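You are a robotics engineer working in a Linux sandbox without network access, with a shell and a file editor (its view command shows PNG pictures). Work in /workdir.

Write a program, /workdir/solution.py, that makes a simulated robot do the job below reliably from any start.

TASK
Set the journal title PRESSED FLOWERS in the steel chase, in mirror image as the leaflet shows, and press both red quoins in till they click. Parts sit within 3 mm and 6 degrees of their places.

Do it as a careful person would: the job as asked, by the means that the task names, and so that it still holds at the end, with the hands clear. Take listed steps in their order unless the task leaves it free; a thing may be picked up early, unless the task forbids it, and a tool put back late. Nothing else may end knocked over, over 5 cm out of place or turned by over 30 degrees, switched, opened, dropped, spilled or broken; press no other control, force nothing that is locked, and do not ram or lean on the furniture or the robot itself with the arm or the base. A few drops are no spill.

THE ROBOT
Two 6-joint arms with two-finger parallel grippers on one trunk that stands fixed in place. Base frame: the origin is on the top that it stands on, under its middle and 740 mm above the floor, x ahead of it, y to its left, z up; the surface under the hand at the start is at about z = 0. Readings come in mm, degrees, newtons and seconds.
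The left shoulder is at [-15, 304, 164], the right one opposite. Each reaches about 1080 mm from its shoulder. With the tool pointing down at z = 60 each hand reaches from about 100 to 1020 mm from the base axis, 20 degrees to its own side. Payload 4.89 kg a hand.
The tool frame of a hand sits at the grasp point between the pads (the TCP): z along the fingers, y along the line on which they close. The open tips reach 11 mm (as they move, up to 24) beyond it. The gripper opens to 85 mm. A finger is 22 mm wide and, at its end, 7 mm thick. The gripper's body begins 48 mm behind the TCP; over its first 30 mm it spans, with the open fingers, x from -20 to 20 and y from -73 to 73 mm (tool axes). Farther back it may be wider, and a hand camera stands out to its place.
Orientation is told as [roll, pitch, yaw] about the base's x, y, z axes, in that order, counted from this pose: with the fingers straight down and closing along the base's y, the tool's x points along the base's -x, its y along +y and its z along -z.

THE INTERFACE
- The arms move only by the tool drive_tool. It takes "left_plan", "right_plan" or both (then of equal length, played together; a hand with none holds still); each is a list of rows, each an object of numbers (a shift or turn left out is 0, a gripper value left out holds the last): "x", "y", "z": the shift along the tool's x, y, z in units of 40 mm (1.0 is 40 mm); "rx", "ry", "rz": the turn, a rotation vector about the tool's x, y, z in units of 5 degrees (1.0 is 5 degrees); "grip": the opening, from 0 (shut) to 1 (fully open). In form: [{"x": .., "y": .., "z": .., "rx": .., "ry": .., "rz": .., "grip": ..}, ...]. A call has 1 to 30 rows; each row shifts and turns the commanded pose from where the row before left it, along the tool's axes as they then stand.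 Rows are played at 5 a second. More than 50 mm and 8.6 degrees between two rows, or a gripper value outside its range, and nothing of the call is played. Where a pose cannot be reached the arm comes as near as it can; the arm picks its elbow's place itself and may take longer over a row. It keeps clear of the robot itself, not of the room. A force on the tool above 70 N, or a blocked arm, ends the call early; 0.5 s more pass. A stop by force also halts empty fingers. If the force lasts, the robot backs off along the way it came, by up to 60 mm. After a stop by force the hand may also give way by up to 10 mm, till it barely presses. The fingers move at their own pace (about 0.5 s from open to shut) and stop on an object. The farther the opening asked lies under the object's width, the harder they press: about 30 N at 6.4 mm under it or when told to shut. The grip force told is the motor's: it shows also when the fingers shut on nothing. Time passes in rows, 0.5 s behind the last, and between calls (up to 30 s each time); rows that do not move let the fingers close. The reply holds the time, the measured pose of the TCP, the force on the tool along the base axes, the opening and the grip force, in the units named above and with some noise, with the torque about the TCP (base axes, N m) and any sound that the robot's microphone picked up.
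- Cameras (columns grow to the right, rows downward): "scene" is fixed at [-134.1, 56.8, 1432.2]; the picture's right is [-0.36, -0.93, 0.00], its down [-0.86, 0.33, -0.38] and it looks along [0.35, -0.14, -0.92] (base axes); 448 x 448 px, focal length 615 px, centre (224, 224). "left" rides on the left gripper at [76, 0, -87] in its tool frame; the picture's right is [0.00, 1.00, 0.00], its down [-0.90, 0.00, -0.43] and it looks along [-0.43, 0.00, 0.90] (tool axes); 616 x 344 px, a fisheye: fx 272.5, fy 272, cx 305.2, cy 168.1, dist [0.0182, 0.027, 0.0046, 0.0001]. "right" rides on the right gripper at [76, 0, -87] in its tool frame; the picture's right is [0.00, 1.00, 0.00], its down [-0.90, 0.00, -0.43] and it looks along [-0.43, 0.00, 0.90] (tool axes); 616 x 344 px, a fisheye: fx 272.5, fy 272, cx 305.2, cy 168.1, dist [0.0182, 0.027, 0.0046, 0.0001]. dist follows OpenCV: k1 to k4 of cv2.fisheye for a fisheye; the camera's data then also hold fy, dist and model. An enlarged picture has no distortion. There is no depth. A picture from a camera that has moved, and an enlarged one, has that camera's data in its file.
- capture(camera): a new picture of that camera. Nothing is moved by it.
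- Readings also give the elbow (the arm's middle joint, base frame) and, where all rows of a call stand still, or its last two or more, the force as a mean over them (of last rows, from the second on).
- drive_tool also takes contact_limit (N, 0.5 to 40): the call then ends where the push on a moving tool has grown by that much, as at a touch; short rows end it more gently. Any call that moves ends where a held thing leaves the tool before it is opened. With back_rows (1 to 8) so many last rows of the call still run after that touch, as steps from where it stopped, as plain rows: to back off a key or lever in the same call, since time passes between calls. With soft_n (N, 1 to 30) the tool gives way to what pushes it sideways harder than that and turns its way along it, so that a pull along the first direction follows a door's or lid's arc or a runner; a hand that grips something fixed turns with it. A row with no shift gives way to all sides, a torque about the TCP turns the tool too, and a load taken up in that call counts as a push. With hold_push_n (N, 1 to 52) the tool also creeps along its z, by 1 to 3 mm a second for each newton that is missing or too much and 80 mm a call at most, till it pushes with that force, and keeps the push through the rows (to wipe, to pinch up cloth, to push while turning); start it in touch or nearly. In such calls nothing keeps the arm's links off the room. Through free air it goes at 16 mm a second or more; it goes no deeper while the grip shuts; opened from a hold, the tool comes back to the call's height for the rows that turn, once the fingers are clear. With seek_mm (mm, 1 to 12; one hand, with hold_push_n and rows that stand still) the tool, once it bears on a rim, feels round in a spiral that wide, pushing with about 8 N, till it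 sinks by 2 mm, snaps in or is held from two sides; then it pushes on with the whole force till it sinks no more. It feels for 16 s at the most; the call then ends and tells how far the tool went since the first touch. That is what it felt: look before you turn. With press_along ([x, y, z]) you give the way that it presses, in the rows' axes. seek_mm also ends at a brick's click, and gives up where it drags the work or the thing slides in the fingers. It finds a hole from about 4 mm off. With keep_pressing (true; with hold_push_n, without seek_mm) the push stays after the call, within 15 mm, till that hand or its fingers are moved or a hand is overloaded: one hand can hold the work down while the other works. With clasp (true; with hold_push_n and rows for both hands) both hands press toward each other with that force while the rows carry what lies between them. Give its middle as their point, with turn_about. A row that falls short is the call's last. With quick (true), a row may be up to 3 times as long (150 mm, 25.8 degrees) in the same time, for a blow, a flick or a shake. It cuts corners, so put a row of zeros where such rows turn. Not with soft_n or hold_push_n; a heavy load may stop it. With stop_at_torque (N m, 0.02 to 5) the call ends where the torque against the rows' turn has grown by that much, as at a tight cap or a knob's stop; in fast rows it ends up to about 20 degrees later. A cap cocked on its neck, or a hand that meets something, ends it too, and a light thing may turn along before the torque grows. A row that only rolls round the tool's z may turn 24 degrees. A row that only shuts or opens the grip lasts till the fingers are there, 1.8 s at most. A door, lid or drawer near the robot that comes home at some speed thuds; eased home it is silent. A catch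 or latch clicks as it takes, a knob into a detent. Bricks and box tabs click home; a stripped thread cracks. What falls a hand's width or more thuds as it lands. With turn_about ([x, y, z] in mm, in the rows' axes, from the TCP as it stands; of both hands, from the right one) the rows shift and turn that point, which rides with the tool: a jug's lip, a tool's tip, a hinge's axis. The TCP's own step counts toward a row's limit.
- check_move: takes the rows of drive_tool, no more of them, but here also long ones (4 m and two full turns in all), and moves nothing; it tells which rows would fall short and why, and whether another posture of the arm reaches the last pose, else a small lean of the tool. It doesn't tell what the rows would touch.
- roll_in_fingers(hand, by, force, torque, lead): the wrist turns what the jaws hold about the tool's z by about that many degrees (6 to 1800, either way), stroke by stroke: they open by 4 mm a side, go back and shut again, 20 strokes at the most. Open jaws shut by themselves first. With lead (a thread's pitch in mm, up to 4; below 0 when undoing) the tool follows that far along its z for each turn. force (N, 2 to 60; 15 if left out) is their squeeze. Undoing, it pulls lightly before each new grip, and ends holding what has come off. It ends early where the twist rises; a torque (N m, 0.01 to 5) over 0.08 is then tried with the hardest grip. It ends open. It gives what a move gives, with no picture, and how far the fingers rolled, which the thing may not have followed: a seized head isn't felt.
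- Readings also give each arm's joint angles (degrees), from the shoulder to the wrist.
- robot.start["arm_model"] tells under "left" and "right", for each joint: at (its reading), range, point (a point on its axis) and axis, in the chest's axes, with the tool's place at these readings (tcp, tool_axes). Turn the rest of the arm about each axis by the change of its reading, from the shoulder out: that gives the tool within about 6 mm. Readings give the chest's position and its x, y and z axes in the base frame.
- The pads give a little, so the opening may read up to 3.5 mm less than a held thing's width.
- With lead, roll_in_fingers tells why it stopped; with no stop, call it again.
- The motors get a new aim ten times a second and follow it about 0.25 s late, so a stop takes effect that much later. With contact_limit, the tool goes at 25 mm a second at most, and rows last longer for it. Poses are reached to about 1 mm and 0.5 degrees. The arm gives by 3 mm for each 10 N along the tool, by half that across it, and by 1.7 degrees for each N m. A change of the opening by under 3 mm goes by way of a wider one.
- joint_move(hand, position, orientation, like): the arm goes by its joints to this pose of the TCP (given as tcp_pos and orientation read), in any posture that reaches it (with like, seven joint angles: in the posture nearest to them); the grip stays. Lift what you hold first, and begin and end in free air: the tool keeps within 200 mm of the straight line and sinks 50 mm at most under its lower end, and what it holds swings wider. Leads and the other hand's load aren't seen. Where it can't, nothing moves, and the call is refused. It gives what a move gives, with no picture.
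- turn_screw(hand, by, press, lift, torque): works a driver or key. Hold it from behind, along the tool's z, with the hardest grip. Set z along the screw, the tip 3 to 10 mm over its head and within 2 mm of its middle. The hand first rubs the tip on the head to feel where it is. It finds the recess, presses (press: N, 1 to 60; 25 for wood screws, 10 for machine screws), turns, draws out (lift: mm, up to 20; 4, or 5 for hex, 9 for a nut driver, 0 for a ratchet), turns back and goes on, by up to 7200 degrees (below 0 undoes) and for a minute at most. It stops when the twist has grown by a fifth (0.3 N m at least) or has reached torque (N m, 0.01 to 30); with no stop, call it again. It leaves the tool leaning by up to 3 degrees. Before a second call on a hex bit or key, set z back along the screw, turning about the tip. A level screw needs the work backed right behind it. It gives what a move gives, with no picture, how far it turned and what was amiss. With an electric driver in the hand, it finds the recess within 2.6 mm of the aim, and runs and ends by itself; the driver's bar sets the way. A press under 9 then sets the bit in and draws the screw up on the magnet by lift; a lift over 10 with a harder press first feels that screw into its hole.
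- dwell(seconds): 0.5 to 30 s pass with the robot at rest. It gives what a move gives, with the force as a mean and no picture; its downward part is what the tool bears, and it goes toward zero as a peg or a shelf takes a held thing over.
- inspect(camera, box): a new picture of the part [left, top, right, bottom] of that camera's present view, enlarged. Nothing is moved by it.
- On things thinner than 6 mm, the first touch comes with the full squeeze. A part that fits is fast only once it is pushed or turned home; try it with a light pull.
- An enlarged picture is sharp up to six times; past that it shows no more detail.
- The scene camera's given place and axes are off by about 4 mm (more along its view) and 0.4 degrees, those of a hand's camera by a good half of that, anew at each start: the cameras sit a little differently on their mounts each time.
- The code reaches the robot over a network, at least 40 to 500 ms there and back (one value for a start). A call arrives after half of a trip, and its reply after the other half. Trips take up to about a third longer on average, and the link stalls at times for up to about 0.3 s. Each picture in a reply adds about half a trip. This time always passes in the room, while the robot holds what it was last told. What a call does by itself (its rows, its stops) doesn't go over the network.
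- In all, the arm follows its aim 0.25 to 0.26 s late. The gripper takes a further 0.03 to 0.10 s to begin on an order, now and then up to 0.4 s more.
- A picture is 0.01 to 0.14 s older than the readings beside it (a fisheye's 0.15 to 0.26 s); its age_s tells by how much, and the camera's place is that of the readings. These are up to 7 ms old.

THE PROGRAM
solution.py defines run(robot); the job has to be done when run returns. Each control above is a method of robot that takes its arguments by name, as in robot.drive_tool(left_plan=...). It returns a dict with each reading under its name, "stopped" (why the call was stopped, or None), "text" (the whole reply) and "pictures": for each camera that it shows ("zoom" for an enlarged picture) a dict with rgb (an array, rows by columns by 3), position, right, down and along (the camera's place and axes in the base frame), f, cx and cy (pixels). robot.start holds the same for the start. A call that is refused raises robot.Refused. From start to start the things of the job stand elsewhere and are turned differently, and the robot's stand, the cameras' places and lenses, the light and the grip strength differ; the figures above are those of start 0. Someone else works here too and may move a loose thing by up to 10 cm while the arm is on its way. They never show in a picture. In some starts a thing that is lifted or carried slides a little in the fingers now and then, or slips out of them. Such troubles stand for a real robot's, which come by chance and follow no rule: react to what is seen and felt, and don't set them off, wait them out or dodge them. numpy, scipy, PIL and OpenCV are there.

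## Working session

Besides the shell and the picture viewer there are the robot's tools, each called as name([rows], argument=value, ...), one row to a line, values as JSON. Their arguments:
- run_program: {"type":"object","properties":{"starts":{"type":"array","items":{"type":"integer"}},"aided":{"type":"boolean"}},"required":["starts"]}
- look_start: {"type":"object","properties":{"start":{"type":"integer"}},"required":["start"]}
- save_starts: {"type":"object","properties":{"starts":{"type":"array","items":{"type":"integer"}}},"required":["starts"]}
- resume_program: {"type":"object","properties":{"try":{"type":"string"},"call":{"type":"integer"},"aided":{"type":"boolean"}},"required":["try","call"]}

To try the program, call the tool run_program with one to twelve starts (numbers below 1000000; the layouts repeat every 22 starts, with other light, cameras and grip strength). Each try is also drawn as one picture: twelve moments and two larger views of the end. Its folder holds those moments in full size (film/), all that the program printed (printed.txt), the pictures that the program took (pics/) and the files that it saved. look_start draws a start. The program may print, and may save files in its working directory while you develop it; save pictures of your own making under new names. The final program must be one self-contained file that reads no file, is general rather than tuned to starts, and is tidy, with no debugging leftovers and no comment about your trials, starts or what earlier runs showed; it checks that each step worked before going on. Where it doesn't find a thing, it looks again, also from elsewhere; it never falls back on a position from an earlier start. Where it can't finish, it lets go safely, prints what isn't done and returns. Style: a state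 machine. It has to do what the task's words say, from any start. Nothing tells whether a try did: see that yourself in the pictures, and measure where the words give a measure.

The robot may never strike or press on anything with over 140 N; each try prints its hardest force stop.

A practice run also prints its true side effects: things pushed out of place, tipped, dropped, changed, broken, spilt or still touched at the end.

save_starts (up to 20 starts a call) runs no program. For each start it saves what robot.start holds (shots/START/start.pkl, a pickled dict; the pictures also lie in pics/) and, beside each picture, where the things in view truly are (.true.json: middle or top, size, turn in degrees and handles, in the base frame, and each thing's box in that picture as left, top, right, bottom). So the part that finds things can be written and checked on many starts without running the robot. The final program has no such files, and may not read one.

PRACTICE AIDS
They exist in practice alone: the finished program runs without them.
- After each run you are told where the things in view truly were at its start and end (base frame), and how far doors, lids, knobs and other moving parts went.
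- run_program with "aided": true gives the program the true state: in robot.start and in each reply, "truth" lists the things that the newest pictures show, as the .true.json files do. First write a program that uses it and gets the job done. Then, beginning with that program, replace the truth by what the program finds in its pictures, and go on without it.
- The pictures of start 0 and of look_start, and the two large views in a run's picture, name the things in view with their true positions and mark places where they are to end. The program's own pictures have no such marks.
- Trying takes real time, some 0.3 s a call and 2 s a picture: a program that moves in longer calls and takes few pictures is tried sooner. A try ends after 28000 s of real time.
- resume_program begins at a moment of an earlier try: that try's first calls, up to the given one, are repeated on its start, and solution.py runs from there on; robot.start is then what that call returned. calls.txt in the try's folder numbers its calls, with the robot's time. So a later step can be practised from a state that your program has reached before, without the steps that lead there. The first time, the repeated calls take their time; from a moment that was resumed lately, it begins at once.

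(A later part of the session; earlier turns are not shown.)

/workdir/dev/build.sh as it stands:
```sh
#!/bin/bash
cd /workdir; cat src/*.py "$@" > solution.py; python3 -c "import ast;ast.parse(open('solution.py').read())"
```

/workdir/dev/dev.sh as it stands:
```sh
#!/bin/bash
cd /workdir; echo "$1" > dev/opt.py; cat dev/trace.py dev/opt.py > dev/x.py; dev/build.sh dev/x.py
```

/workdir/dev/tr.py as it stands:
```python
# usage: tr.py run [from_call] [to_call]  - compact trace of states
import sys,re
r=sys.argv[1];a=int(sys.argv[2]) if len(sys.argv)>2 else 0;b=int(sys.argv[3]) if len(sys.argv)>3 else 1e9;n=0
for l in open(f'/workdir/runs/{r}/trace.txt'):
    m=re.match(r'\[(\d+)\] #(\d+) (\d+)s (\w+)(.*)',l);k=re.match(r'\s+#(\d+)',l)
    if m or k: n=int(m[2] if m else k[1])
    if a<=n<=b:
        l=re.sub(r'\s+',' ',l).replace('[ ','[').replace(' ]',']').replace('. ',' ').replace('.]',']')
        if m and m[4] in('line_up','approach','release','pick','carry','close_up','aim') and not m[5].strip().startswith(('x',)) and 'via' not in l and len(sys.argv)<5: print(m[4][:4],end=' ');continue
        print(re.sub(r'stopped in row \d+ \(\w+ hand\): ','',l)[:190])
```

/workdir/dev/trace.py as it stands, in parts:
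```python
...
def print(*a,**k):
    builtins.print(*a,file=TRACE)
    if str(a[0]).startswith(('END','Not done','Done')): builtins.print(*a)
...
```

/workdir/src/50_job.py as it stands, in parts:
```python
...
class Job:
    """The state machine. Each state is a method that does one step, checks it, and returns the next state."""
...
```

```bash
cd /workdir && grep -h -B0 -A1 "heard: snap" runs/02[5-8]*/trace.txt | grep -v "^--" | paste - - | sed 's/stopped in row//; s/(right hand)//; s/(left hand)//; s/ \+/ /g; s/\[.heard.*heard.\]//' | cut -c1-190; sed -n 820,830p runs/028_start110/calls.txt | cut -c1-300
```

```text
 #587 10 : touch pos [257.2, -117.2, 41.2] F [0.3, -0.3, 0.2] op 24.0  	[16] #582 829s lower off [-0.79 0.36 -0.34] F[-0.24 -0.35 0.2 ]
 #614 10 : touch pos [305.7, -129.4, 40.3] F [-0.1, -0.9, -0.6] op 24.3  	[17] #610 859s lower off [-0.02 0.16 -1.04] F[-0.9 -0.08 -0.6 ]
 #518 9 : touch pos [324.7, 85.6, 40.6] F [0.7, 0.9, -1.7] op 24.3  	[16] #515 900s lower off [0.13 0.02 0.63] F[-0.9 0.7 -1.7]
 #547 9 : touch pos [274.4, 84.9, 41.1] F [-0.2, 0.8, -3.0] op 24.1  	[17] #542 943s lower off [ 0.51 -0.44 0.9 ] F[-0.8 -0.2 -3. ]
 #519 9 : touch pos [242.0, 88.4, 41.1] F [-0.8, -0.3, -2.1] op 24.0  	[16] #514 728s lower off [ 0.83 -0.19 0.94] F[ 0.43 -0.74 -2.1 ]
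 #577 9 : touch pos [193.0, 97.3, 41.0] F [0.6, 0.7, 1.1] op 24.1  	[17] #576 796s press off [ 0.71 -0.27 0.77] F[-0.79 0.48 1.1 ]
 #511 9 : touch pos [320.2, 86.0, 40.7] F [0.7, -0.5, -0.9] op 24.2  	[16] #507 798s lower off [ 0.6 -0.55 -1.64] F[ 0.5 0.7 -0.9]
 #566 2 : it sank and bears again, or is held from two sides pos [270.4, 83.2, 40.3] F [0.6, 1.6, -1.0] op 24.0 ['the right tool went since the first touch: [-0.6, -0.6, -2.2]', 'heard: snap
 #732 9 : touch pos [335.0, -12.3, 40.9] F [-1.4, 2.9, -1.5] op 24.0 ['heard: snap', 'stops so far: 1, the hardest at 70 N'] ['heard', 'stops so far'] 	[16] #728 1046s lower off [0.57 0.12 0
 #786 9 : touch pos [284.4, -13.8, 40.2] F [0.7, 0.0, 0.2] op 24.4 ['heard: snap', 'stops so far: 1, the hardest at 70 N'] ['heard', 'stops so far'] 	[17] #785 1114s press off [ 0.87 -0.89 -
 #662 9 : touch pos [197.4, 89.6, 40.6] F [-1.5, 0.7, 0.3] op 24.0  	[16] #659 899s lower off [-0.72 0.35 -0.29] F[-1.55 0.58 0.3 ]
 #550 10 : touch pos [283.1, -166.6, 40.3] F [-1.2, -2.1, -1.6] op 24.0  	[16] #546 769s lower off [-0.25 0.2 -0.98] F[-1.96 1.42 -1.6 ]
 #575 9 : touch pos [332.1, -161.8, 40.2] F [0.4, 0.3, -0.7] op 23.9  	[17] #572 796s lower off [-0.33 0.66 -0.71] F[ 0.26 -0.43 -0.7 ]
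 #535 8 : touch pos [236.0, -59.9, 40.8] F [-3.8, 0.7, -1.8] op 23.7  	[16] #532 786s lower off [0.87 0.32 1.03] F[ 2.82 2.64 -1.8 ]
 #579 8 : touch pos [277.2, -31.9, 40.6] F [-1.5, 1.0, 0.2] op 24.1  	[17] #578 836s press off [ 0.3 0.22 -1.47] F[1.69 0.62 0.2 ]
 #522 None pos [310.8, 67.3, 41.0] F [-2.0, -2.8, 7.4] op 23.9  	[16] #521 732s press off [ 0.51 0.09 -1.73] F[ 2.83 -1.96 7.4 ]
 #485 10 : touch pos [325.0, 85.5, 40.5] F [-1.1, 1.2, -1.7] op 24.2  	[16] #481 622s lower off [-0.37 0.45 -0.28] F[-1.2 -1.1 -1.7]
 #508 10 : touch pos [274.6, 85.3, 40.4] F [0.0, 0.4, -2.4] op 24.1  	[17] #505 647s lower off [-0.36 0.02 -0.51] F[-0.4 0. -2.4]
 #513 8 : touch pos [275.0, -70.8, 40.5] F [-1.6, -1.2, 2.6] op 24.0  	[16] #512 740s press off [-0.44 -0.07 -0.6 ] F[-1.44 1.39 2.6 ]
 #692 10 : touch pos [323.8, -82.1, 40.7] F [-2.2, -2.9, -1.5] op 24.3  	[17] #688 991s lower off [-0.46 0.09 -0.56] F[-3.21 1.72 -1.5 ]
 #587 8 : touch pos [156.4, 48.8, 40.6] F [0.3, 0.2, 0.0] op 24.2 ['head pan, tilt: [14.0, 60.3]', 'heard: snap'] ['head pan, tilt', 'heard'] 	[16] #584 966s lower off [ 0.16 -0.35 0.58] F[0
 #652 9 : touch pos [175.0, 2.6, 40.1] F [0.0, 0.0, -1.6] op 24.1 ['head pan, tilt: [14.0, 60.3]', 'heard: snap'] ['head pan, tilt', 'heard'] 	[17] #648 1084s lower off [0.49 0.31 0.74] F[ 0
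 #492 8 : touch pos [246.6, 87.3, 40.1] F [-0.2, -0.5, 1.3] op 23.9  	[16] #491 761s press off [-0.19 -0.3 0.29] F[ 0.52 -0.13 1.3 ]
 #544 9 : touch pos [196.6, 94.3, 40.7] F [-0.7, -1.6, 1.6] op 24.2  	[17] #543 830s press off [ 0.71 -0.68 1.64] F[ 1.68 -0.47 1.6 ]
 #680 9 : touch pos [337.9, -14.8, 40.1] F [0.6, 0.5, -1.1] op 23.9  	[16] #675 992s lower off [ 0.19 -0.35 -0.75] F[-0.49 0.61 -1.1 ]
 #733 9 : touch pos [287.3, -15.7, 40.9] F [1.0, 0.2, -2.7] op 24.0  	[17] #729 1070s lower off [-0.12 -0.6 -0.26] F[-0.17 1. -2.7 ]
 #500 10 : touch pos [193.7, 84.5, 40.8] F [-1.3, -1.5, -2.8] op 23.8  	[16] #497 769s lower off [-0.13 0.33 0.24] F[-1.19 -1.59 -2.8 ]
 #588 9 : touch pos [190.3, 34.4, 40.7] F [-1.9, 0.5, -1.3] op 23.9  	[17] #585 883s lower off [-0.26 -0.05 0.19] F[-1.93 0.36 -1.3 ]
 #523 8 : touch pos [236.1, -64.9, 41.2] F [-4.9, 0.7, 1.0] op 23.9  	[16] #522 739s press off [0.74 0.22 1.93] F[3.46 3.54 1. ]
 #547 9 : touch pos [276.3, -36.6, 41.5] F [-0.5, -1.0, -1.0] op 24.1  	[17] #544 766s lower off [-0.16 0.59 1.88] F[-0.51 0.99 -1. ]
 #523 10 : touch pos [314.2, 68.7, 40.1] F [1.3, -0.8, -0.1] op 23.7  	[16] #520 710s lower off [-0.59 -0.72 0.18] F[ 0.78 1.31 -0.1 ]
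 #600 9 : touch pos [263.6, 67.6, 41.1] F [0.1, 0.6, 0.3] op 23.5  	[17] #598 826s press off [ 0.41 -0.48 0.77] F[-0.6 0.09 0.3 ]
 #502 5 : touch pos [278.1, -75.3, 40.7] F [0.7, 0.2, 0.2] op 23.9  	[16] #500 696s press off [-0.05 0.65 1.32] F[ 0.3 -0.66 0.2 ]
 #555 9 : touch pos [327.7, -82.0, 41.5] F [-0.3, -1.5, -0.5] op 23.9  	[17] #551 763s lower off [-0.8 -0.14 1.03] F[-1.53 0.08 -0.5 ]
 #549 8 : touch pos [256.6, -120.5, 41.2] F [-1.8, -0.6, 1.7] op 24.2  	[16] #548 759s press off [-0.8 0.95 1.13] F[-0.91 1.67 1.7 ]
 #575 8 : touch pos [305.0, -129.2, 40.7] F [0.8, -0.5, 0.6] op 23.8  	[17] #574 788s press off [-0.87 0.64 0.66] F[-0.35 -0.87 0.6 ]
 #598 7 : touch pos [193.2, -7.3, 40.1] F [0.6, -0.7, -0.6] op 24.0  	[16] #594 962s lower off [ 0.27 -0.48 2.32] F[ 0.68 -0.63 -0.6 ]
 #624 8 : touch pos [187.5, -57.0, 40.0] F [0.5, -2.7, -1.4] op 24.0  	[17] #620 997s lower off [ 0.51 -0.32 1.9 ] F[ 0.8 -2.63 -1.4 ]
 #533 8 : touch pos [313.0, -80.5, 41.1] F [-1.4, -1.0, 1.4] op 23.8  	[16] #532 762s press off [-0.77 0.06 0.84] F[-0.98 1.42 1.4 ]
 #558 8 : touch pos [362.8, -80.4, 40.9] F [0.9, -0.2, 0.9] op 23.8  	[17] #555 791s lower off [-0.83 0.27 0.71] F[-0.22 -0.9 0.9 ]
 #539 9 : touch pos [326.4, 84.1, 40.0] F [0.5, 0.0, -2.4] op 24.0  	[16] #535 789s lower off [-0.08 0.11 -0.06] F[-0. 0.5 -2.4]
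 #564 10 : touch pos [276.2, 85.9, 41.1] F [-1.5, 1.9, -0.4] op 23.9  	[17] #561 823s lower off [-0.82 0.22 0.64] F[-1.9 -1.5 -0.4]
 #569 9 : touch pos [323.2, -16.5, 40.0] F [0.3, 0.3, -0.7] op 24.0  	[16] #565 1008s lower off [-0.43 0.15 0.1 ] F[-0.3 0.3 -0.7]
 #593 9 : touch pos [272.8, -16.5, 40.6] F [-2.3, -1.4, -2.1] op 24.0  	[17] #590 1044s lower off [ 0.27 -0.16 0.33] F[ 1.43 -2.28 -2.1 ]
 #504 7 : touch pos [185.0, -205.8, 41.1] F [-0.3, -0.3, 0.8] op 23.9  	[16] #503 785s press off [0.46 0.35 2. ] F[-0.24 0.35 0.8 ]
 #559 8 : touch pos [233.9, -195.5, 40.3] F [-1.0, -0.4, 1.4] op 24.0  	[17] #558 859s press off [-0.49 0.3 0.58] F[-0.21 1.06 1.4 ]
 #544 8 : touch pos [324.2, 85.8, 41.2] F [-0.3, -1.0, -1.5] op 24.1  	[16] #538 778s lower off [ 0.03 -0.1 2. ] F[ 1. -0.29 -1.5 ]
 #845 8 : touch pos [283.9, -165.8, 39.3] F [-1.4, 0.6, -0.4] op 23.9  	[16] #844 1196s press off [-0.13 1. 0.15] F[ 0.75 1.33 -0.4 ]
 #870 9 : touch pos [332.8, -161.2, 40.7] F [0.1, -2.4, -1.4] op 23.9  	[17] #866 1227s lower off [-0.44 0.46 0.41] F[-2.4 0.15 -1.4 ]
 #622 8 : touch pos [287.7, 138.5, 41.6] F [-1.2, 0.6, -2.0] op 24.1  	[16] #617 783s lower off [ 0.56 -0.06 1.98] F[-0.62 -1.19 -2. ]
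 #742 9 : touch pos [237.5, 137.3, 40.3] F [-0.2, 0.4, -1.6] op 24.0  	[17] #739 928s lower off [-0.53 0.09 0.51] F[-0.4 -0.19 -1.6 ]
 #691 9 : touch pos [339.1, 156.4, 41.0] F [0.8, 3.7, -0.1] op 24.0  	[16] #688 860s lower off [-0.92 1.08 0.4 ] F[-3.48 1.49 -0.1 ]
 #745 9 : touch pos [289.9, 144.9, 40.9] F [-2.5, 1.0, -0.8] op 23.9  	[17] #742 916s lower off [-0.44 -0.26 -0.1 ] F[-1.48 -2.25 -0.8 ]
 #921 None pos [304.8, -164.6, 40.4] F [-2.5, 3.0, 8.8] op 23.7  	[16] #920 1161s press off [-0.64 -0.24 1.34] F[2.89 2.63 8.8 ]
 #948 9 : touch pos [354.7, -167.3, 41.2] F [-2.0, -1.1, -0.9] op 24.0  	[17] #944 1191s lower off [-0.27 0.39 0.59] F[-1.19 1.95 -0.9 ]
 #1047 7 : touch pos [152.5, 50.3, 40.6] F [-0.5, -0.3, 0.8] op 23.9  	[16] #1046 1451s press off [0.29 0.13 2.69] F[-0.58 -0.08 0.8 ]
 #1134 9 : touch pos [171.1, 4.8, 40.7] F [0.0, 0.5, 1.5] op 23.8  	[17] #1133 1558s press off [0.32 0.46 2.9 ] F[0.19 0.46 1.5 ]
 #825 8 : touch pos [256.8, -120.3, 40.9] F [-1.0, 0.6, -0.8] op 24.0  	[16] #821 1044s lower off [0.11 0.68 1.72] F[ 0.42 1.09 -0.8 ]
 #931 9 : touch pos [305.2, -128.2, 41.0] F [0.5, -2.4, -1.5] op 23.9  	[17] #927 1167s lower off [-0.77 0.73 0.27] F[-2.28 -0.91 -1.5 ]
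 #961 5 : touch pos [315.1, -79.7, 61.7] F [0.1, -0.7, 1.0] op 24.0  	[16] #959 1258s lower off [-0.64 -0.84 21.98] F[-0.7 -0.08 1. ]
 #978 8 : touch pos [325.1, 85.4, 43.6] F [-1.2, 3.0, 0.0] op 24.0  	[16] #973 1329s lower off [-1.31 0.02 1.22] F[-2.99 -1.21 0. ]
 #1097 8 : touch pos [274.6, 85.8, 41.1] F [-0.6, -0.3, -3.3] op 23.7  	[17] #1092 1484s lower off [-0.77 -0.05 0.97] F[ 0.3 -0.6 -3.3]
 #1143 8 : touch pos [402.9, -111.8, 39.8] F [0.2, 0.2, -1.4] op 23.9  	[16] #1139 1559s lower off [ 0.99 -0.66 2.01] F[-0.2 -0.2 -1.4]
 #1294 9 : touch pos [403.2, -62.1, 40.7] F [-1.0, -0.1, -0.6] op 24.1  	[17] #1291 1731s lower off [0.11 0.31 1.94] F[ 1. 0.09 -0.6 ]
 #917 10 : touch pos [284.9, 120.4, 41.3] F [0.9, 1.5, -0.6] op 24.1  	[16] #914 1432s lower off [-0.24 -0.08 0.22] F[-1.52 0.87 -0.6 ]
 #970 7 : touch pos [234.9, 121.4, 40.4] F [-0.8, -0.5, 0.0] op 24.2  	[17] #966 1507s lower off [ 0.73 -0.43 1.88] F[ 0.51 -0.79 0. ]
 #933 9 : touch pos [325.1, 84.6, 40.5] F [-0.8, 1.0, -1.3] op 24.1  	[16] #929 1504s lower off [ 0.24 -0.03 -0.12] F[-1. -0.8 -1.3]
 #956 8 : touch pos [275.0, 86.2, 40.4] F [1.4, 0.6, -0.4] op 24.2  	[17] #953 1538s lower off [ 0.75 -0.03 1.97] F[-0.6 1.4 -0.4]
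820 1037.7 s inspect
821 1038.0 s inspect
822 1039.1 s drive_tool
823 1040.9 s drive_tool
824 1041.9 s drive_tool
825 1044.2 s drive_tool
826 1045.4 s drive_tool
827 1046.8 s drive_tool
828 1047.0 s inspect
829 1047.2 s inspect
830 1047.3 s check_move
```

```bash
cd /workdir && grep -l "#485 .*snap" runs/02*/trace.txt; cp solution.py dev/clean_028.py; cat > solution.py <<'EOF'
def run(robot):
    s=robot.start
    a='left' if s['left_opening']<30 and s['left_tcp_pos'][2]<60 else 'right'
    def go(tag,rows,**k):
        r=robot.drive_tool(**{a+'_plan':rows},**k);print(tag,r[a+'_tcp_pos'],r[a+'_ft_force'],r[a+'_opening'],repr(r.get('heard')),bool(r['stopped']));return r
    print(s[a+'_tcp_pos'],s.get('heard'))
    go('still',[{},{},{}])
    for rep in range(2):
        for i in range(14):
            r=go('up',[{'z':-0.5/40},{},{},{}])
            if r.get('heard'): break
        for i in range(12):
            r=go('down',[{'z':0.7/40},{},{},{}])
            if r.get('heard') or r[a+'_ft_force'][2]>20: break
    for i in range(14):
        r=go('up',[{'z':-0.5/40},{},{},{}])
        if r.get('heard'): break
    go('open',[{'grip':32/85},{}])
    go('shut',[{'grip':0},{}])
    go('press',[{'z':0.8/40}]*8+[{}],contact_limit=12)
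    go('open',[{'grip':32/85,'z':1.2/40},{}])
    r=robot.inspect(camera=a,box=[250,150,350,250]);print([k for k in r])
EOF
```

```text
runs/025_start63/trace.txt
```

resume_program(try="025_start63", call=485)

```text
start 63: the program ran to its end; ended at 750 s after 72 calls; force stops 0; side effects: none; picture: runs/029_start63/film.png
truly, at the start (base frame, mm): steel chase middle [300.0, 10.0, 7.0], turned -90.0 degrees; letter p block middle [419.0, 70.0, 12.0], turned -4.0 degrees; letter r block middle [85.0, -162.0, 12.0], turned -62.0 degrees; letter e block middle [345.0, 201.0, 18.0], turned -91.0 degrees; letter s block middle [406.0, -28.0, 12.0], turned -89.0 degrees; letter s block middle [386.0, -79.0, 12.0], turned -53.0 degrees; letter e block middle [420.0, 406.0, 12.0], turned -132.0 degrees; letter d block middle [123.0, 266.0, 12.0], turned 175.0 degrees; wide spacer block middle [241.0, -329.0, 16.0], turned -8.0 degrees; letter f block middle [291.0, -123.0, 12.0], turned -163.0 degrees; letter l block middle [368.0, 410.0, 12.0], turned 76.0 degrees; letter o block middle [415.0, 11.0, 12.0], turned 163.0 degrees; letter w block middle [212.0, -238.0, 18.0], turned -51.0 degrees; letter e block middle [216.0, -126.0, 12.0], turned 22.0 degrees; letter r block middle [387.0, 223.0, 18.0], turned 24.0 degrees; letter s block middle [331.0, -184.0, 18.0], turned 44.0 degrees
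truly, at the end (base frame, mm): steel chase middle [297.0, 7.0, 7.0], turned -91.0 degrees; letter p block middle [321.0, -61.0, 16.0], turned -90.0 degrees; letter r block middle [85.0, -162.0, 12.0], turned -62.0 degrees; letter e block middle [322.0, -26.0, 16.0], turned -90.0 degrees; letter s block middle [322.0, -9.0, 16.0], turned -90.0 degrees; letter s block middle [322.0, 7.0, 16.0], turned -90.0 degrees; letter e block middle [322.0, 23.0, 16.0], turned -90.0 degrees; letter d block middle [322.0, 41.0, 16.0], turned -90.0 degrees; wide spacer block middle [322.0, 60.0, 14.0], turned 89.0 degrees; letter f block middle [296.0, -142.0, 12.0], turned -172.0 degrees; letter l block middle [272.0, -41.0, 16.0], turned -91.0 degrees; letter o block middle [271.0, -24.0, 16.0], turned 89.0 degrees; letter w block middle [272.0, 9.0, 20.0], turned 179.0 degrees; letter e block middle [216.0, -126.0, 12.0], turned 22.0 degrees; letter r block middle [322.0, -43.0, 16.0], turned -90.0 degrees; letter s block middle [331.0, -184.0, 18.0], turned 44.0 degrees
p [324.0, 81.2, 52.0] [-0.2, -1.3, -0.4] 0.2 None False
up [323.7, 81.1, 52.9] [-0.4, 0.2, 0.4] 0.2 None False
up [323.7, 81.1, 52.9] [-0.4, 0.3, 0.5] 0.2 None False
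up [323.9, 81.3, 53.7] [0.0, -0.1, -0.6] 0.2 None False
up [323.9, 81.3, 53.7] [0.0, -0.3, -0.5] 0.2 None False
up [324.0, 81.1, 54.7] [-0.5, 0.2, 0.1] 0.2 None False
up [324.0, 81.1, 54.7] [0.9, 0.6, -0.9] 0.2 None False
up [324.0, 81.0, 55.7] [-1.0, -0.2, -0.1] 0.2 None False
up [324.0, 81.1, 55.7] [-0.4, -1.3, 0.6] 0.2 None False
up [324.0, 81.3, 56.6] [0.2, -0.7, 0.2] 0.2 None False
up [324.0, 81.3, 56.6] [-0.1, 0.3, 0.1] 0.2 None False
up [323.8, 81.4, 57.8] [0.1, -0.3, 0.0] 0.2 None False
up [323.8, 81.4, 57.8] [-0.2, 0.3, 0.3] 0.2 None False
down [323.8, 81.4, 57.8] [0.1, 0.5, -0.5] 0.2 None False
down [324.1, 81.4, 56.9] [0.4, 0.0, 0.3] 0.2 None False
down [324.1, 81.4, 56.9] [0.6, -0.3, 0.5] 0.2 None False
down [324.0, 81.3, 55.6] [0.1, 0.0, 0.7] 0.2 None False
down [323.8, 81.4, 54.6] [-0.1, 0.5, 0.3] 0.2 None False
down [323.8, 81.4, 54.6] [0.5, 0.9, -0.1] 0.2 None False
down [323.8, 81.3, 53.5] [-0.2, 0.3, -0.5] 0.2 None False
down [324.0, 81.2, 52.5] [0.5, 0.3, 0.3] 0.2 None False
down [324.0, 81.2, 52.5] [-0.1, 0.2, -0.3] 0.2 None False
down [324.0, 81.2, 51.6] [-0.6, 0.3, -0.1] 0.2 None False
down [324.0, 81.5, 50.8] [-1.3, 0.6, -0.2] 0.2 None False
down [324.0, 81.4, 49.4] [-0.1, -0.1, 1.8] 0.2 None False
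up [323.9, 81.2, 50.4] [0.2, -0.3, 0.1] 0.2 None False
up [323.8, 81.2, 50.5] [0.1, -1.0, -0.2] 0.2 None False
up [324.0, 81.2, 51.4] [1.2, -0.2, 0.2] 0.2 None False
up [324.0, 81.2, 51.4] [-0.1, -0.1, -0.3] 0.2 None False
up [323.9, 81.6, 52.3] [-0.3, 0.6, 0.2] 0.2 None False
up [323.9, 81.6, 52.3] [0.1, -0.4, 0.2] 0.2 None False
up [324.0, 81.6, 53.5] [-0.6, 0.1, 0.2] 0.2 None False
up [323.9, 81.4, 54.4] [-1.0, 0.0, -0.2] 0.2 None False
up [323.9, 81.4, 54.4] [0.3, -1.1, -0.7] 0.2 None False
up [324.1, 81.4, 55.3] [0.3, 0.7, -0.1] 0.2 None False
up [324.1, 81.4, 55.3] [-0.8, -0.9, 0.0] 0.2 None False
up [323.9, 81.3, 56.3] [0.4, -0.1, -0.4] 0.2 None False
up [323.9, 81.3, 56.3] [-0.6, -0.7, -0.8] 0.2 None False
up [323.9, 81.3, 56.3] [-0.4, -0.4, -0.1] 0.2 None False
open [323.8, 81.2, 56.8] [0.8, 0.9, 0.6] 32.2 None False
shut [323.7, 81.2, 56.8] [-0.6, 0.1, -0.5] 0.0 None False
press [323.7, 81.0, 50.7] [-0.6, 1.1, 0.9] 0.0 None False
open [323.5, 81.3, 49.6] [-0.3, 0.9, 0.3] 31.8 None False
['stopped', 'text', '5.92 times; it has an f, cx and cy of its own', 'pictures']
```

```bash
cd /workdir && cat > dev/poptest.py <<'EOF'
LIMIT=900
def HOOK(job):
    job.bench.empty=[16,17]
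    press=Job.press
    def test(self):
        nxt=press(self);robot=self.robot;a=self.arm.name
        P=builtins.print
        def go(tag,rows,**k):
            r=robot.drive_tool(**{a+'_plan':rows},**k);P(tag,r[a+'_tcp_pos'][2],r[a+'_ft_force'],r[a+'_opening'],repr(r.get('heard')),bool(r['stopped']));return r
        P('clicked',self.arm.clicked,self.arm.pose)
        go('still',[{},{},{}])
        for rep in range(1):
            for i in range(9):
                r=go('up',[{'z':-0.8/40},{},{},{}])
                if r.get('heard'): break
            for i in range(9):
                r=go('down',[{'z':1/40},{},{},{}])
                if r.get('heard') or r[a+'_ft_force'][2]>20: break
        for i in range(9):
            r=go('up',[{'z':-0.8/40},{},{},{}])
            if r.get('heard'): break
        go('open',[{'grip':32/85},{}])
        go('shut',[{'grip':0},{}])
        go('press',[{'z':0.8/40}]*8+[{}],contact_limit=12)
        go('open',[{'grip':32/85,'z':1.2/40},{}])
        go('up',[{'z':-1},{}])
        return None
    test.__name__='press';Job.press=test
EOF
dev/dev.sh "$(cat dev/poptest.py)"
```

```text
(no output)
```

run_program(starts=[63,110])

```text
start 63: the program ran to its end; ended at 114 s after 92 calls; force stops 0; side effects: none; picture: runs/030_start63/film.png
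truly, at the start (base frame, mm): steel chase middle [300.0, 10.0, 7.0], turned -90.0 degrees; letter p block middle [419.0, 70.0, 12.0], turned -4.0 degrees; letter r block middle [85.0, -162.0, 12.0], turned -62.0 degrees; letter e block middle [345.0, 201.0, 18.0], turned -91.0 degrees; letter s block middle [406.0, -28.0, 12.0], turned -89.0 degrees; letter s block middle [386.0, -79.0, 12.0], turned -53.0 degrees; letter e block middle [420.0, 406.0, 12.0], turned -132.0 degrees; letter d block middle [123.0, 266.0, 12.0], turned 175.0 degrees; wide spacer block middle [241.0, -329.0, 16.0], turned -8.0 degrees; letter f block middle [291.0, -123.0, 12.0], turned -163.0 degrees; letter l block middle [368.0, 410.0, 12.0], turned 76.0 degrees; letter o block middle [415.0, 11.0, 12.0], turned 163.0 degrees; letter w block middle [212.0, -238.0, 18.0], turned -51.0 degrees; letter e block middle [216.0, -126.0, 12.0], turned 22.0 degrees; letter r block middle [387.0, 223.0, 18.0], turned 24.0 degrees; letter s block middle [331.0, -184.0, 18.0], turned 44.0 degrees
truly, at the end (base frame, mm): steel chase middle [300.0, 10.0, 7.0], turned -90.0 degrees; letter p block middle [419.0, 70.0, 12.0], turned -4.0 degrees; letter r block middle [85.0, -162.0, 12.0], turned -62.0 degrees; letter e block middle [345.0, 201.0, 18.0], turned -91.0 degrees; letter s block middle [406.0, -28.0, 12.0], turned -89.0 degrees; letter s block middle [386.0, -79.0, 12.0], turned -53.0 degrees; letter e block middle [420.0, 406.0, 12.0], turned -132.0 degrees; letter d block middle [123.0, 266.0, 12.0], turned 175.0 degrees; wide spacer block middle [241.0, -329.0, 16.0], turned -8.0 degrees; letter f block middle [291.0, -123.0, 12.0], turned -163.0 degrees; letter l block middle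 [368.0, 410.0, 12.0], turned 76.0 degrees; letter o block middle [415.0, 11.0, 12.0], turned 163.0 degrees; letter w block middle [212.0, -238.0, 18.0], turned -51.0 degrees; letter e block middle [216.0, -126.0, 12.0], turned 22.0 degrees; letter r block middle [387.0, 223.0, 18.0], turned 24.0 degrees; letter s block middle [331.0, -184.0, 18.0], turned 44.0 degrees
clicked True [324.9  83.8  40.6  -0.1   0.3 -90. ]
still 40.6 [-0.9, 3.8, -1.6] 24.2 None False
up 40.6 [-0.6, 2.7, -1.5] 24.2 None False
up 40.6 [-0.5, 2.6, -3.4] 24.2 None False
up 43.6 [-2.0, 1.5, 1.6] 24.2 'pop' False
down 43.1 [0.1, 0.3, 0.0] 24.2 None False
down 41.9 [-0.9, 0.7, -0.7] 24.2 None False
down 40.6 [-0.9, 1.3, 0.5] 24.2 'snap' False
up 40.6 [0.6, -0.2, -4.4] 24.2 None False
up 42.7 [-1.2, 1.9, -0.2] 24.2 'pop' False
open 42.7 [0.1, -0.6, -0.6] 31.8 None False
shut 42.8 [0.4, -0.2, -0.4] 24.2 None False
press 41.6 [-0.3, -0.2, 0.1] 24.2 'snap' True
open 40.3 [-0.2, -0.3, 0.9] 31.9 None False
up 80.3 [0.1, -0.2, 0.4] 31.9 None False
END filled 16 real 136s

start 110: the program ran to its end; ended at 121 s after 93 calls; force stops 0; side effects: none; picture: runs/030_start110/film.png
truly, at the start (base frame, mm): steel chase middle [295.0, -50.0, 7.0], turned 80.0 degrees; letter p block middle [137.0, -2.0, 12.0], turned -50.0 degrees; letter r block middle [264.0, -349.0, 18.0], turned 176.0 degrees; letter e block middle [385.0, 88.0, 12.0], turned -105.0 degrees; letter s block middle [168.0, -106.0, 12.0], turned -3.0 degrees; letter s block middle [127.0, -304.0, 12.0], turned 174.0 degrees; letter e block middle [400.0, -4.0, 12.0], turned 38.0 degrees; letter d block middle [138.0, -55.0, 12.0], turned 43.0 degrees; wide spacer block middle [432.0, -118.0, 10.0],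 turned -111.0 degrees; letter f block middle [256.0, 85.0, 12.0], turned -56.0 degrees; letter l block middle [88.0, 104.0, 12.0], turned -46.0 degrees; letter o block middle [470.0, 209.0, 12.0], turned 178.0 degrees; letter w block middle [439.0, -263.0, 12.0], turned 173.0 degrees; letter e block middle [261.0, 166.0, 18.0], turned -168.0 degrees; letter r block middle [394.0, 43.0, 12.0], turned -168.0 degrees; letter s block middle [426.0, -166.0, 12.0], turned 52.0 degrees
truly, at the end (base frame, mm): steel chase middle [295.0, -50.0, 7.0], turned 80.0 degrees; letter p block middle [137.0, -2.0, 12.0], turned -50.0 degrees; letter r block middle [264.0, -349.0, 18.0], turned 176.0 degrees; letter e block middle [385.0, 88.0, 12.0], turned -105.0 degrees; letter s block middle [168.0, -106.0, 12.0], turned -3.0 degrees; letter s block middle [127.0, -304.0, 12.0], turned 174.0 degrees; letter e block middle [400.0, -4.0, 12.0], turned 38.0 degrees; letter d block middle [138.0, -55.0, 12.0], turned 43.0 degrees; wide spacer block middle [432.0, -118.0, 10.0], turned -111.0 degrees; letter f block middle [256.0, 85.0, 12.0], turned -56.0 degrees; letter l block middle [88.0, 104.0, 12.0], turned -46.0 degrees; letter o block middle [470.0, 209.0, 12.0], turned 178.0 degrees; letter w block middle [439.0, -263.0, 12.0], turned 173.0 degrees; letter e block middle [261.0, 166.0, 18.0], turned -168.0 degrees; letter r block middle [394.0, 43.0, 12.0], turned -168.0 degrees; letter s block middle [426.0, -166.0, 12.0], turned 52.0 degrees
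clicked True [ 256.6 -119.1   40.6    0.     0.1 -100.3]
still 40.6 [0.8, -0.2, -4.3] 23.8 None False
up 40.6 [0.9, -0.3, -3.7] 23.8 None False
up 43.0 [0.5, 0.4, -0.3] 23.8 'pop' False
down 41.7 [0.4, 0.2, -0.7] 23.8 None False
down 40.6 [-0.2, -0.7, -0.1] 23.8 None False
down 40.5 [-1.9, -1.7, 3.5] 23.8 'snap' False
up 40.5 [-2.0, 0.1, 0.2] 23.8 None False
up 40.5 [-2.2, 0.7, -1.8] 23.8 None False
up 42.3 [-1.7, -0.4, -0.5] 23.8 'pop' False
open 42.3 [0.1, -0.3, 0.4] 31.4 None False
shut 42.4 [-0.1, 0.4, -0.1] 24.0 None False
press 41.2 [-0.4, 1.1, 1.3] 24.0 'snap' True
open 40.4 [-0.3, 0.1, -0.4] 31.7 None False
up 80.5 [0.0, -0.1, -0.7] 31.7 None False
END filled 16 real 144s
```

```bash
cd /workdir && python3 dev/tr.py 028_start107 50 140 | cut -c1-220; cat dev/show.py | head -30; python3 dev/show.py 028_start107 72 100 6
```

```text
[0] #66 69s choose P [419.43 71.04 11.5] s0.95 left [0 0 -5] op36.0 
appr line pick DROP P row 7 of 12 [37.87 41.26 79.5] 
carr [0] #76 94s lose 
[0] #77 97s search | bloc@[67.5 25 15.5]up[0 0 1]s0.00 wide@[17.6 92.7 11.5]up[0 0 1]s0.88 
[0] #80 97s choose 
[0] #80 114s examine | wide@[17.6 92.7 11.5]up[0 0 1]s0.88 
[0] #96 114s choose 
[0] #96 114s review amiss [] empty [0, 1, 2, 3, 4, 5, 6, 7, 8, 9, 10, 11, 12, 13, 14, 15, 16, 17] 
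[0] #96 114s choose 
[0] #96 146s examine thin*:2 | thin@[17.3 92.3 7.9]up[-1 0 0]s0.79 
[0] #131 146s choose 
[0] #131 154s search | thin@[17.3 92.3 7.9]up[-1 0 0]s0.79 
[0] #134 154s choose 
[0] #134 163s search | thin@[17.3 92.3 7.9]up[-1 0 0]s0.79 
[0] #137 163s choose 
[0] #137 169s search | thin@[17.3 92.3 7.9]up[-1 0 0]s0.79 
[0] #140 169s choose 
[0] #140 176s search | thin@[17.3 92.3 7.9]up[-1 0 0]s0.79 
# usage: show.py run from to [max] [cols] - re-runs detection on the looks and draws it
exec(open('dev/h.py').read())
r,a,b=sys.argv[1],int(sys.argv[2]),int(sys.argv[3]);mx=int(sys.argv[4]) if len(sys.argv)>4 else 12
L=[v for v in looks('runs/'+r) if a<=v.n<=b];ims=[];i=0
while i<len(L) and len(ims)<mx:
    v=L[i];W=[v]
    if i+1<len(L) and L[i+1].state==v.state and L[i+1].n-v.n<=4 and v.state in('examine','approach','put_down') and abs(np.linalg.norm(L[i+1].tool.origin-v.tool.origin)-47)<5: W.append(L[i+1])
    i+=len(W);bench=v.job.bench;t=time.time();P=bench.parts_in(W)
    print(v.n,v.state,len(W),*[f"{p.kind[:4]}{p.frame.origin.round(1)}up{p.frame.axes[2].round(1)}s{p.support:.2f}" for p in P],f'{time.time()-t:.1f}s')
    for w in (W if 'both' in sys.argv else W[:1]):
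        im=cv2.resize(draw(w,[(p.kind,p.frame,f'{p.kind[:4]}{p.support:.2f}') for p in P]),(616,616));cv2.putText(im,f'{w.n} {w.state}',(5,25),0,.9,(0,0,255),2);ims.append(im)
sheet(ims,4,0.5)
80 search 1 S[ 330.3 -184.3   17.5]up[0. 0. 1.]s0.96 E[ 215.4 -126.2   11.5]up[0. 0. 1.]s0.96 F[ 289.8 -122.9   11.5]up[0. 0. 1.]s0.94 S[385.3 -78.7  11.5]up[0. 0. 1.]s0.94 S[406.1 -29.6  11.5]up[0. 0. 1.]s0.93 O[415.6  10.9  11.5]up[0. 0. 1.]s0.94 wide[392.1  -7.2  11.5]up[0. 0. 1.]s0.89 1.3s
83 examine 2 0.7s
91 examine 2 0.0s
100 examine 1 S[406.3 -28.8  11.5]up[0. 0. 1.]s0.84 O[415.8  11.9  11.5]up[0. 0. 1.]s0.91 thin[392.8 -11.4  13.9]up[-1.  0.  0.]s0.97 0.4s
```

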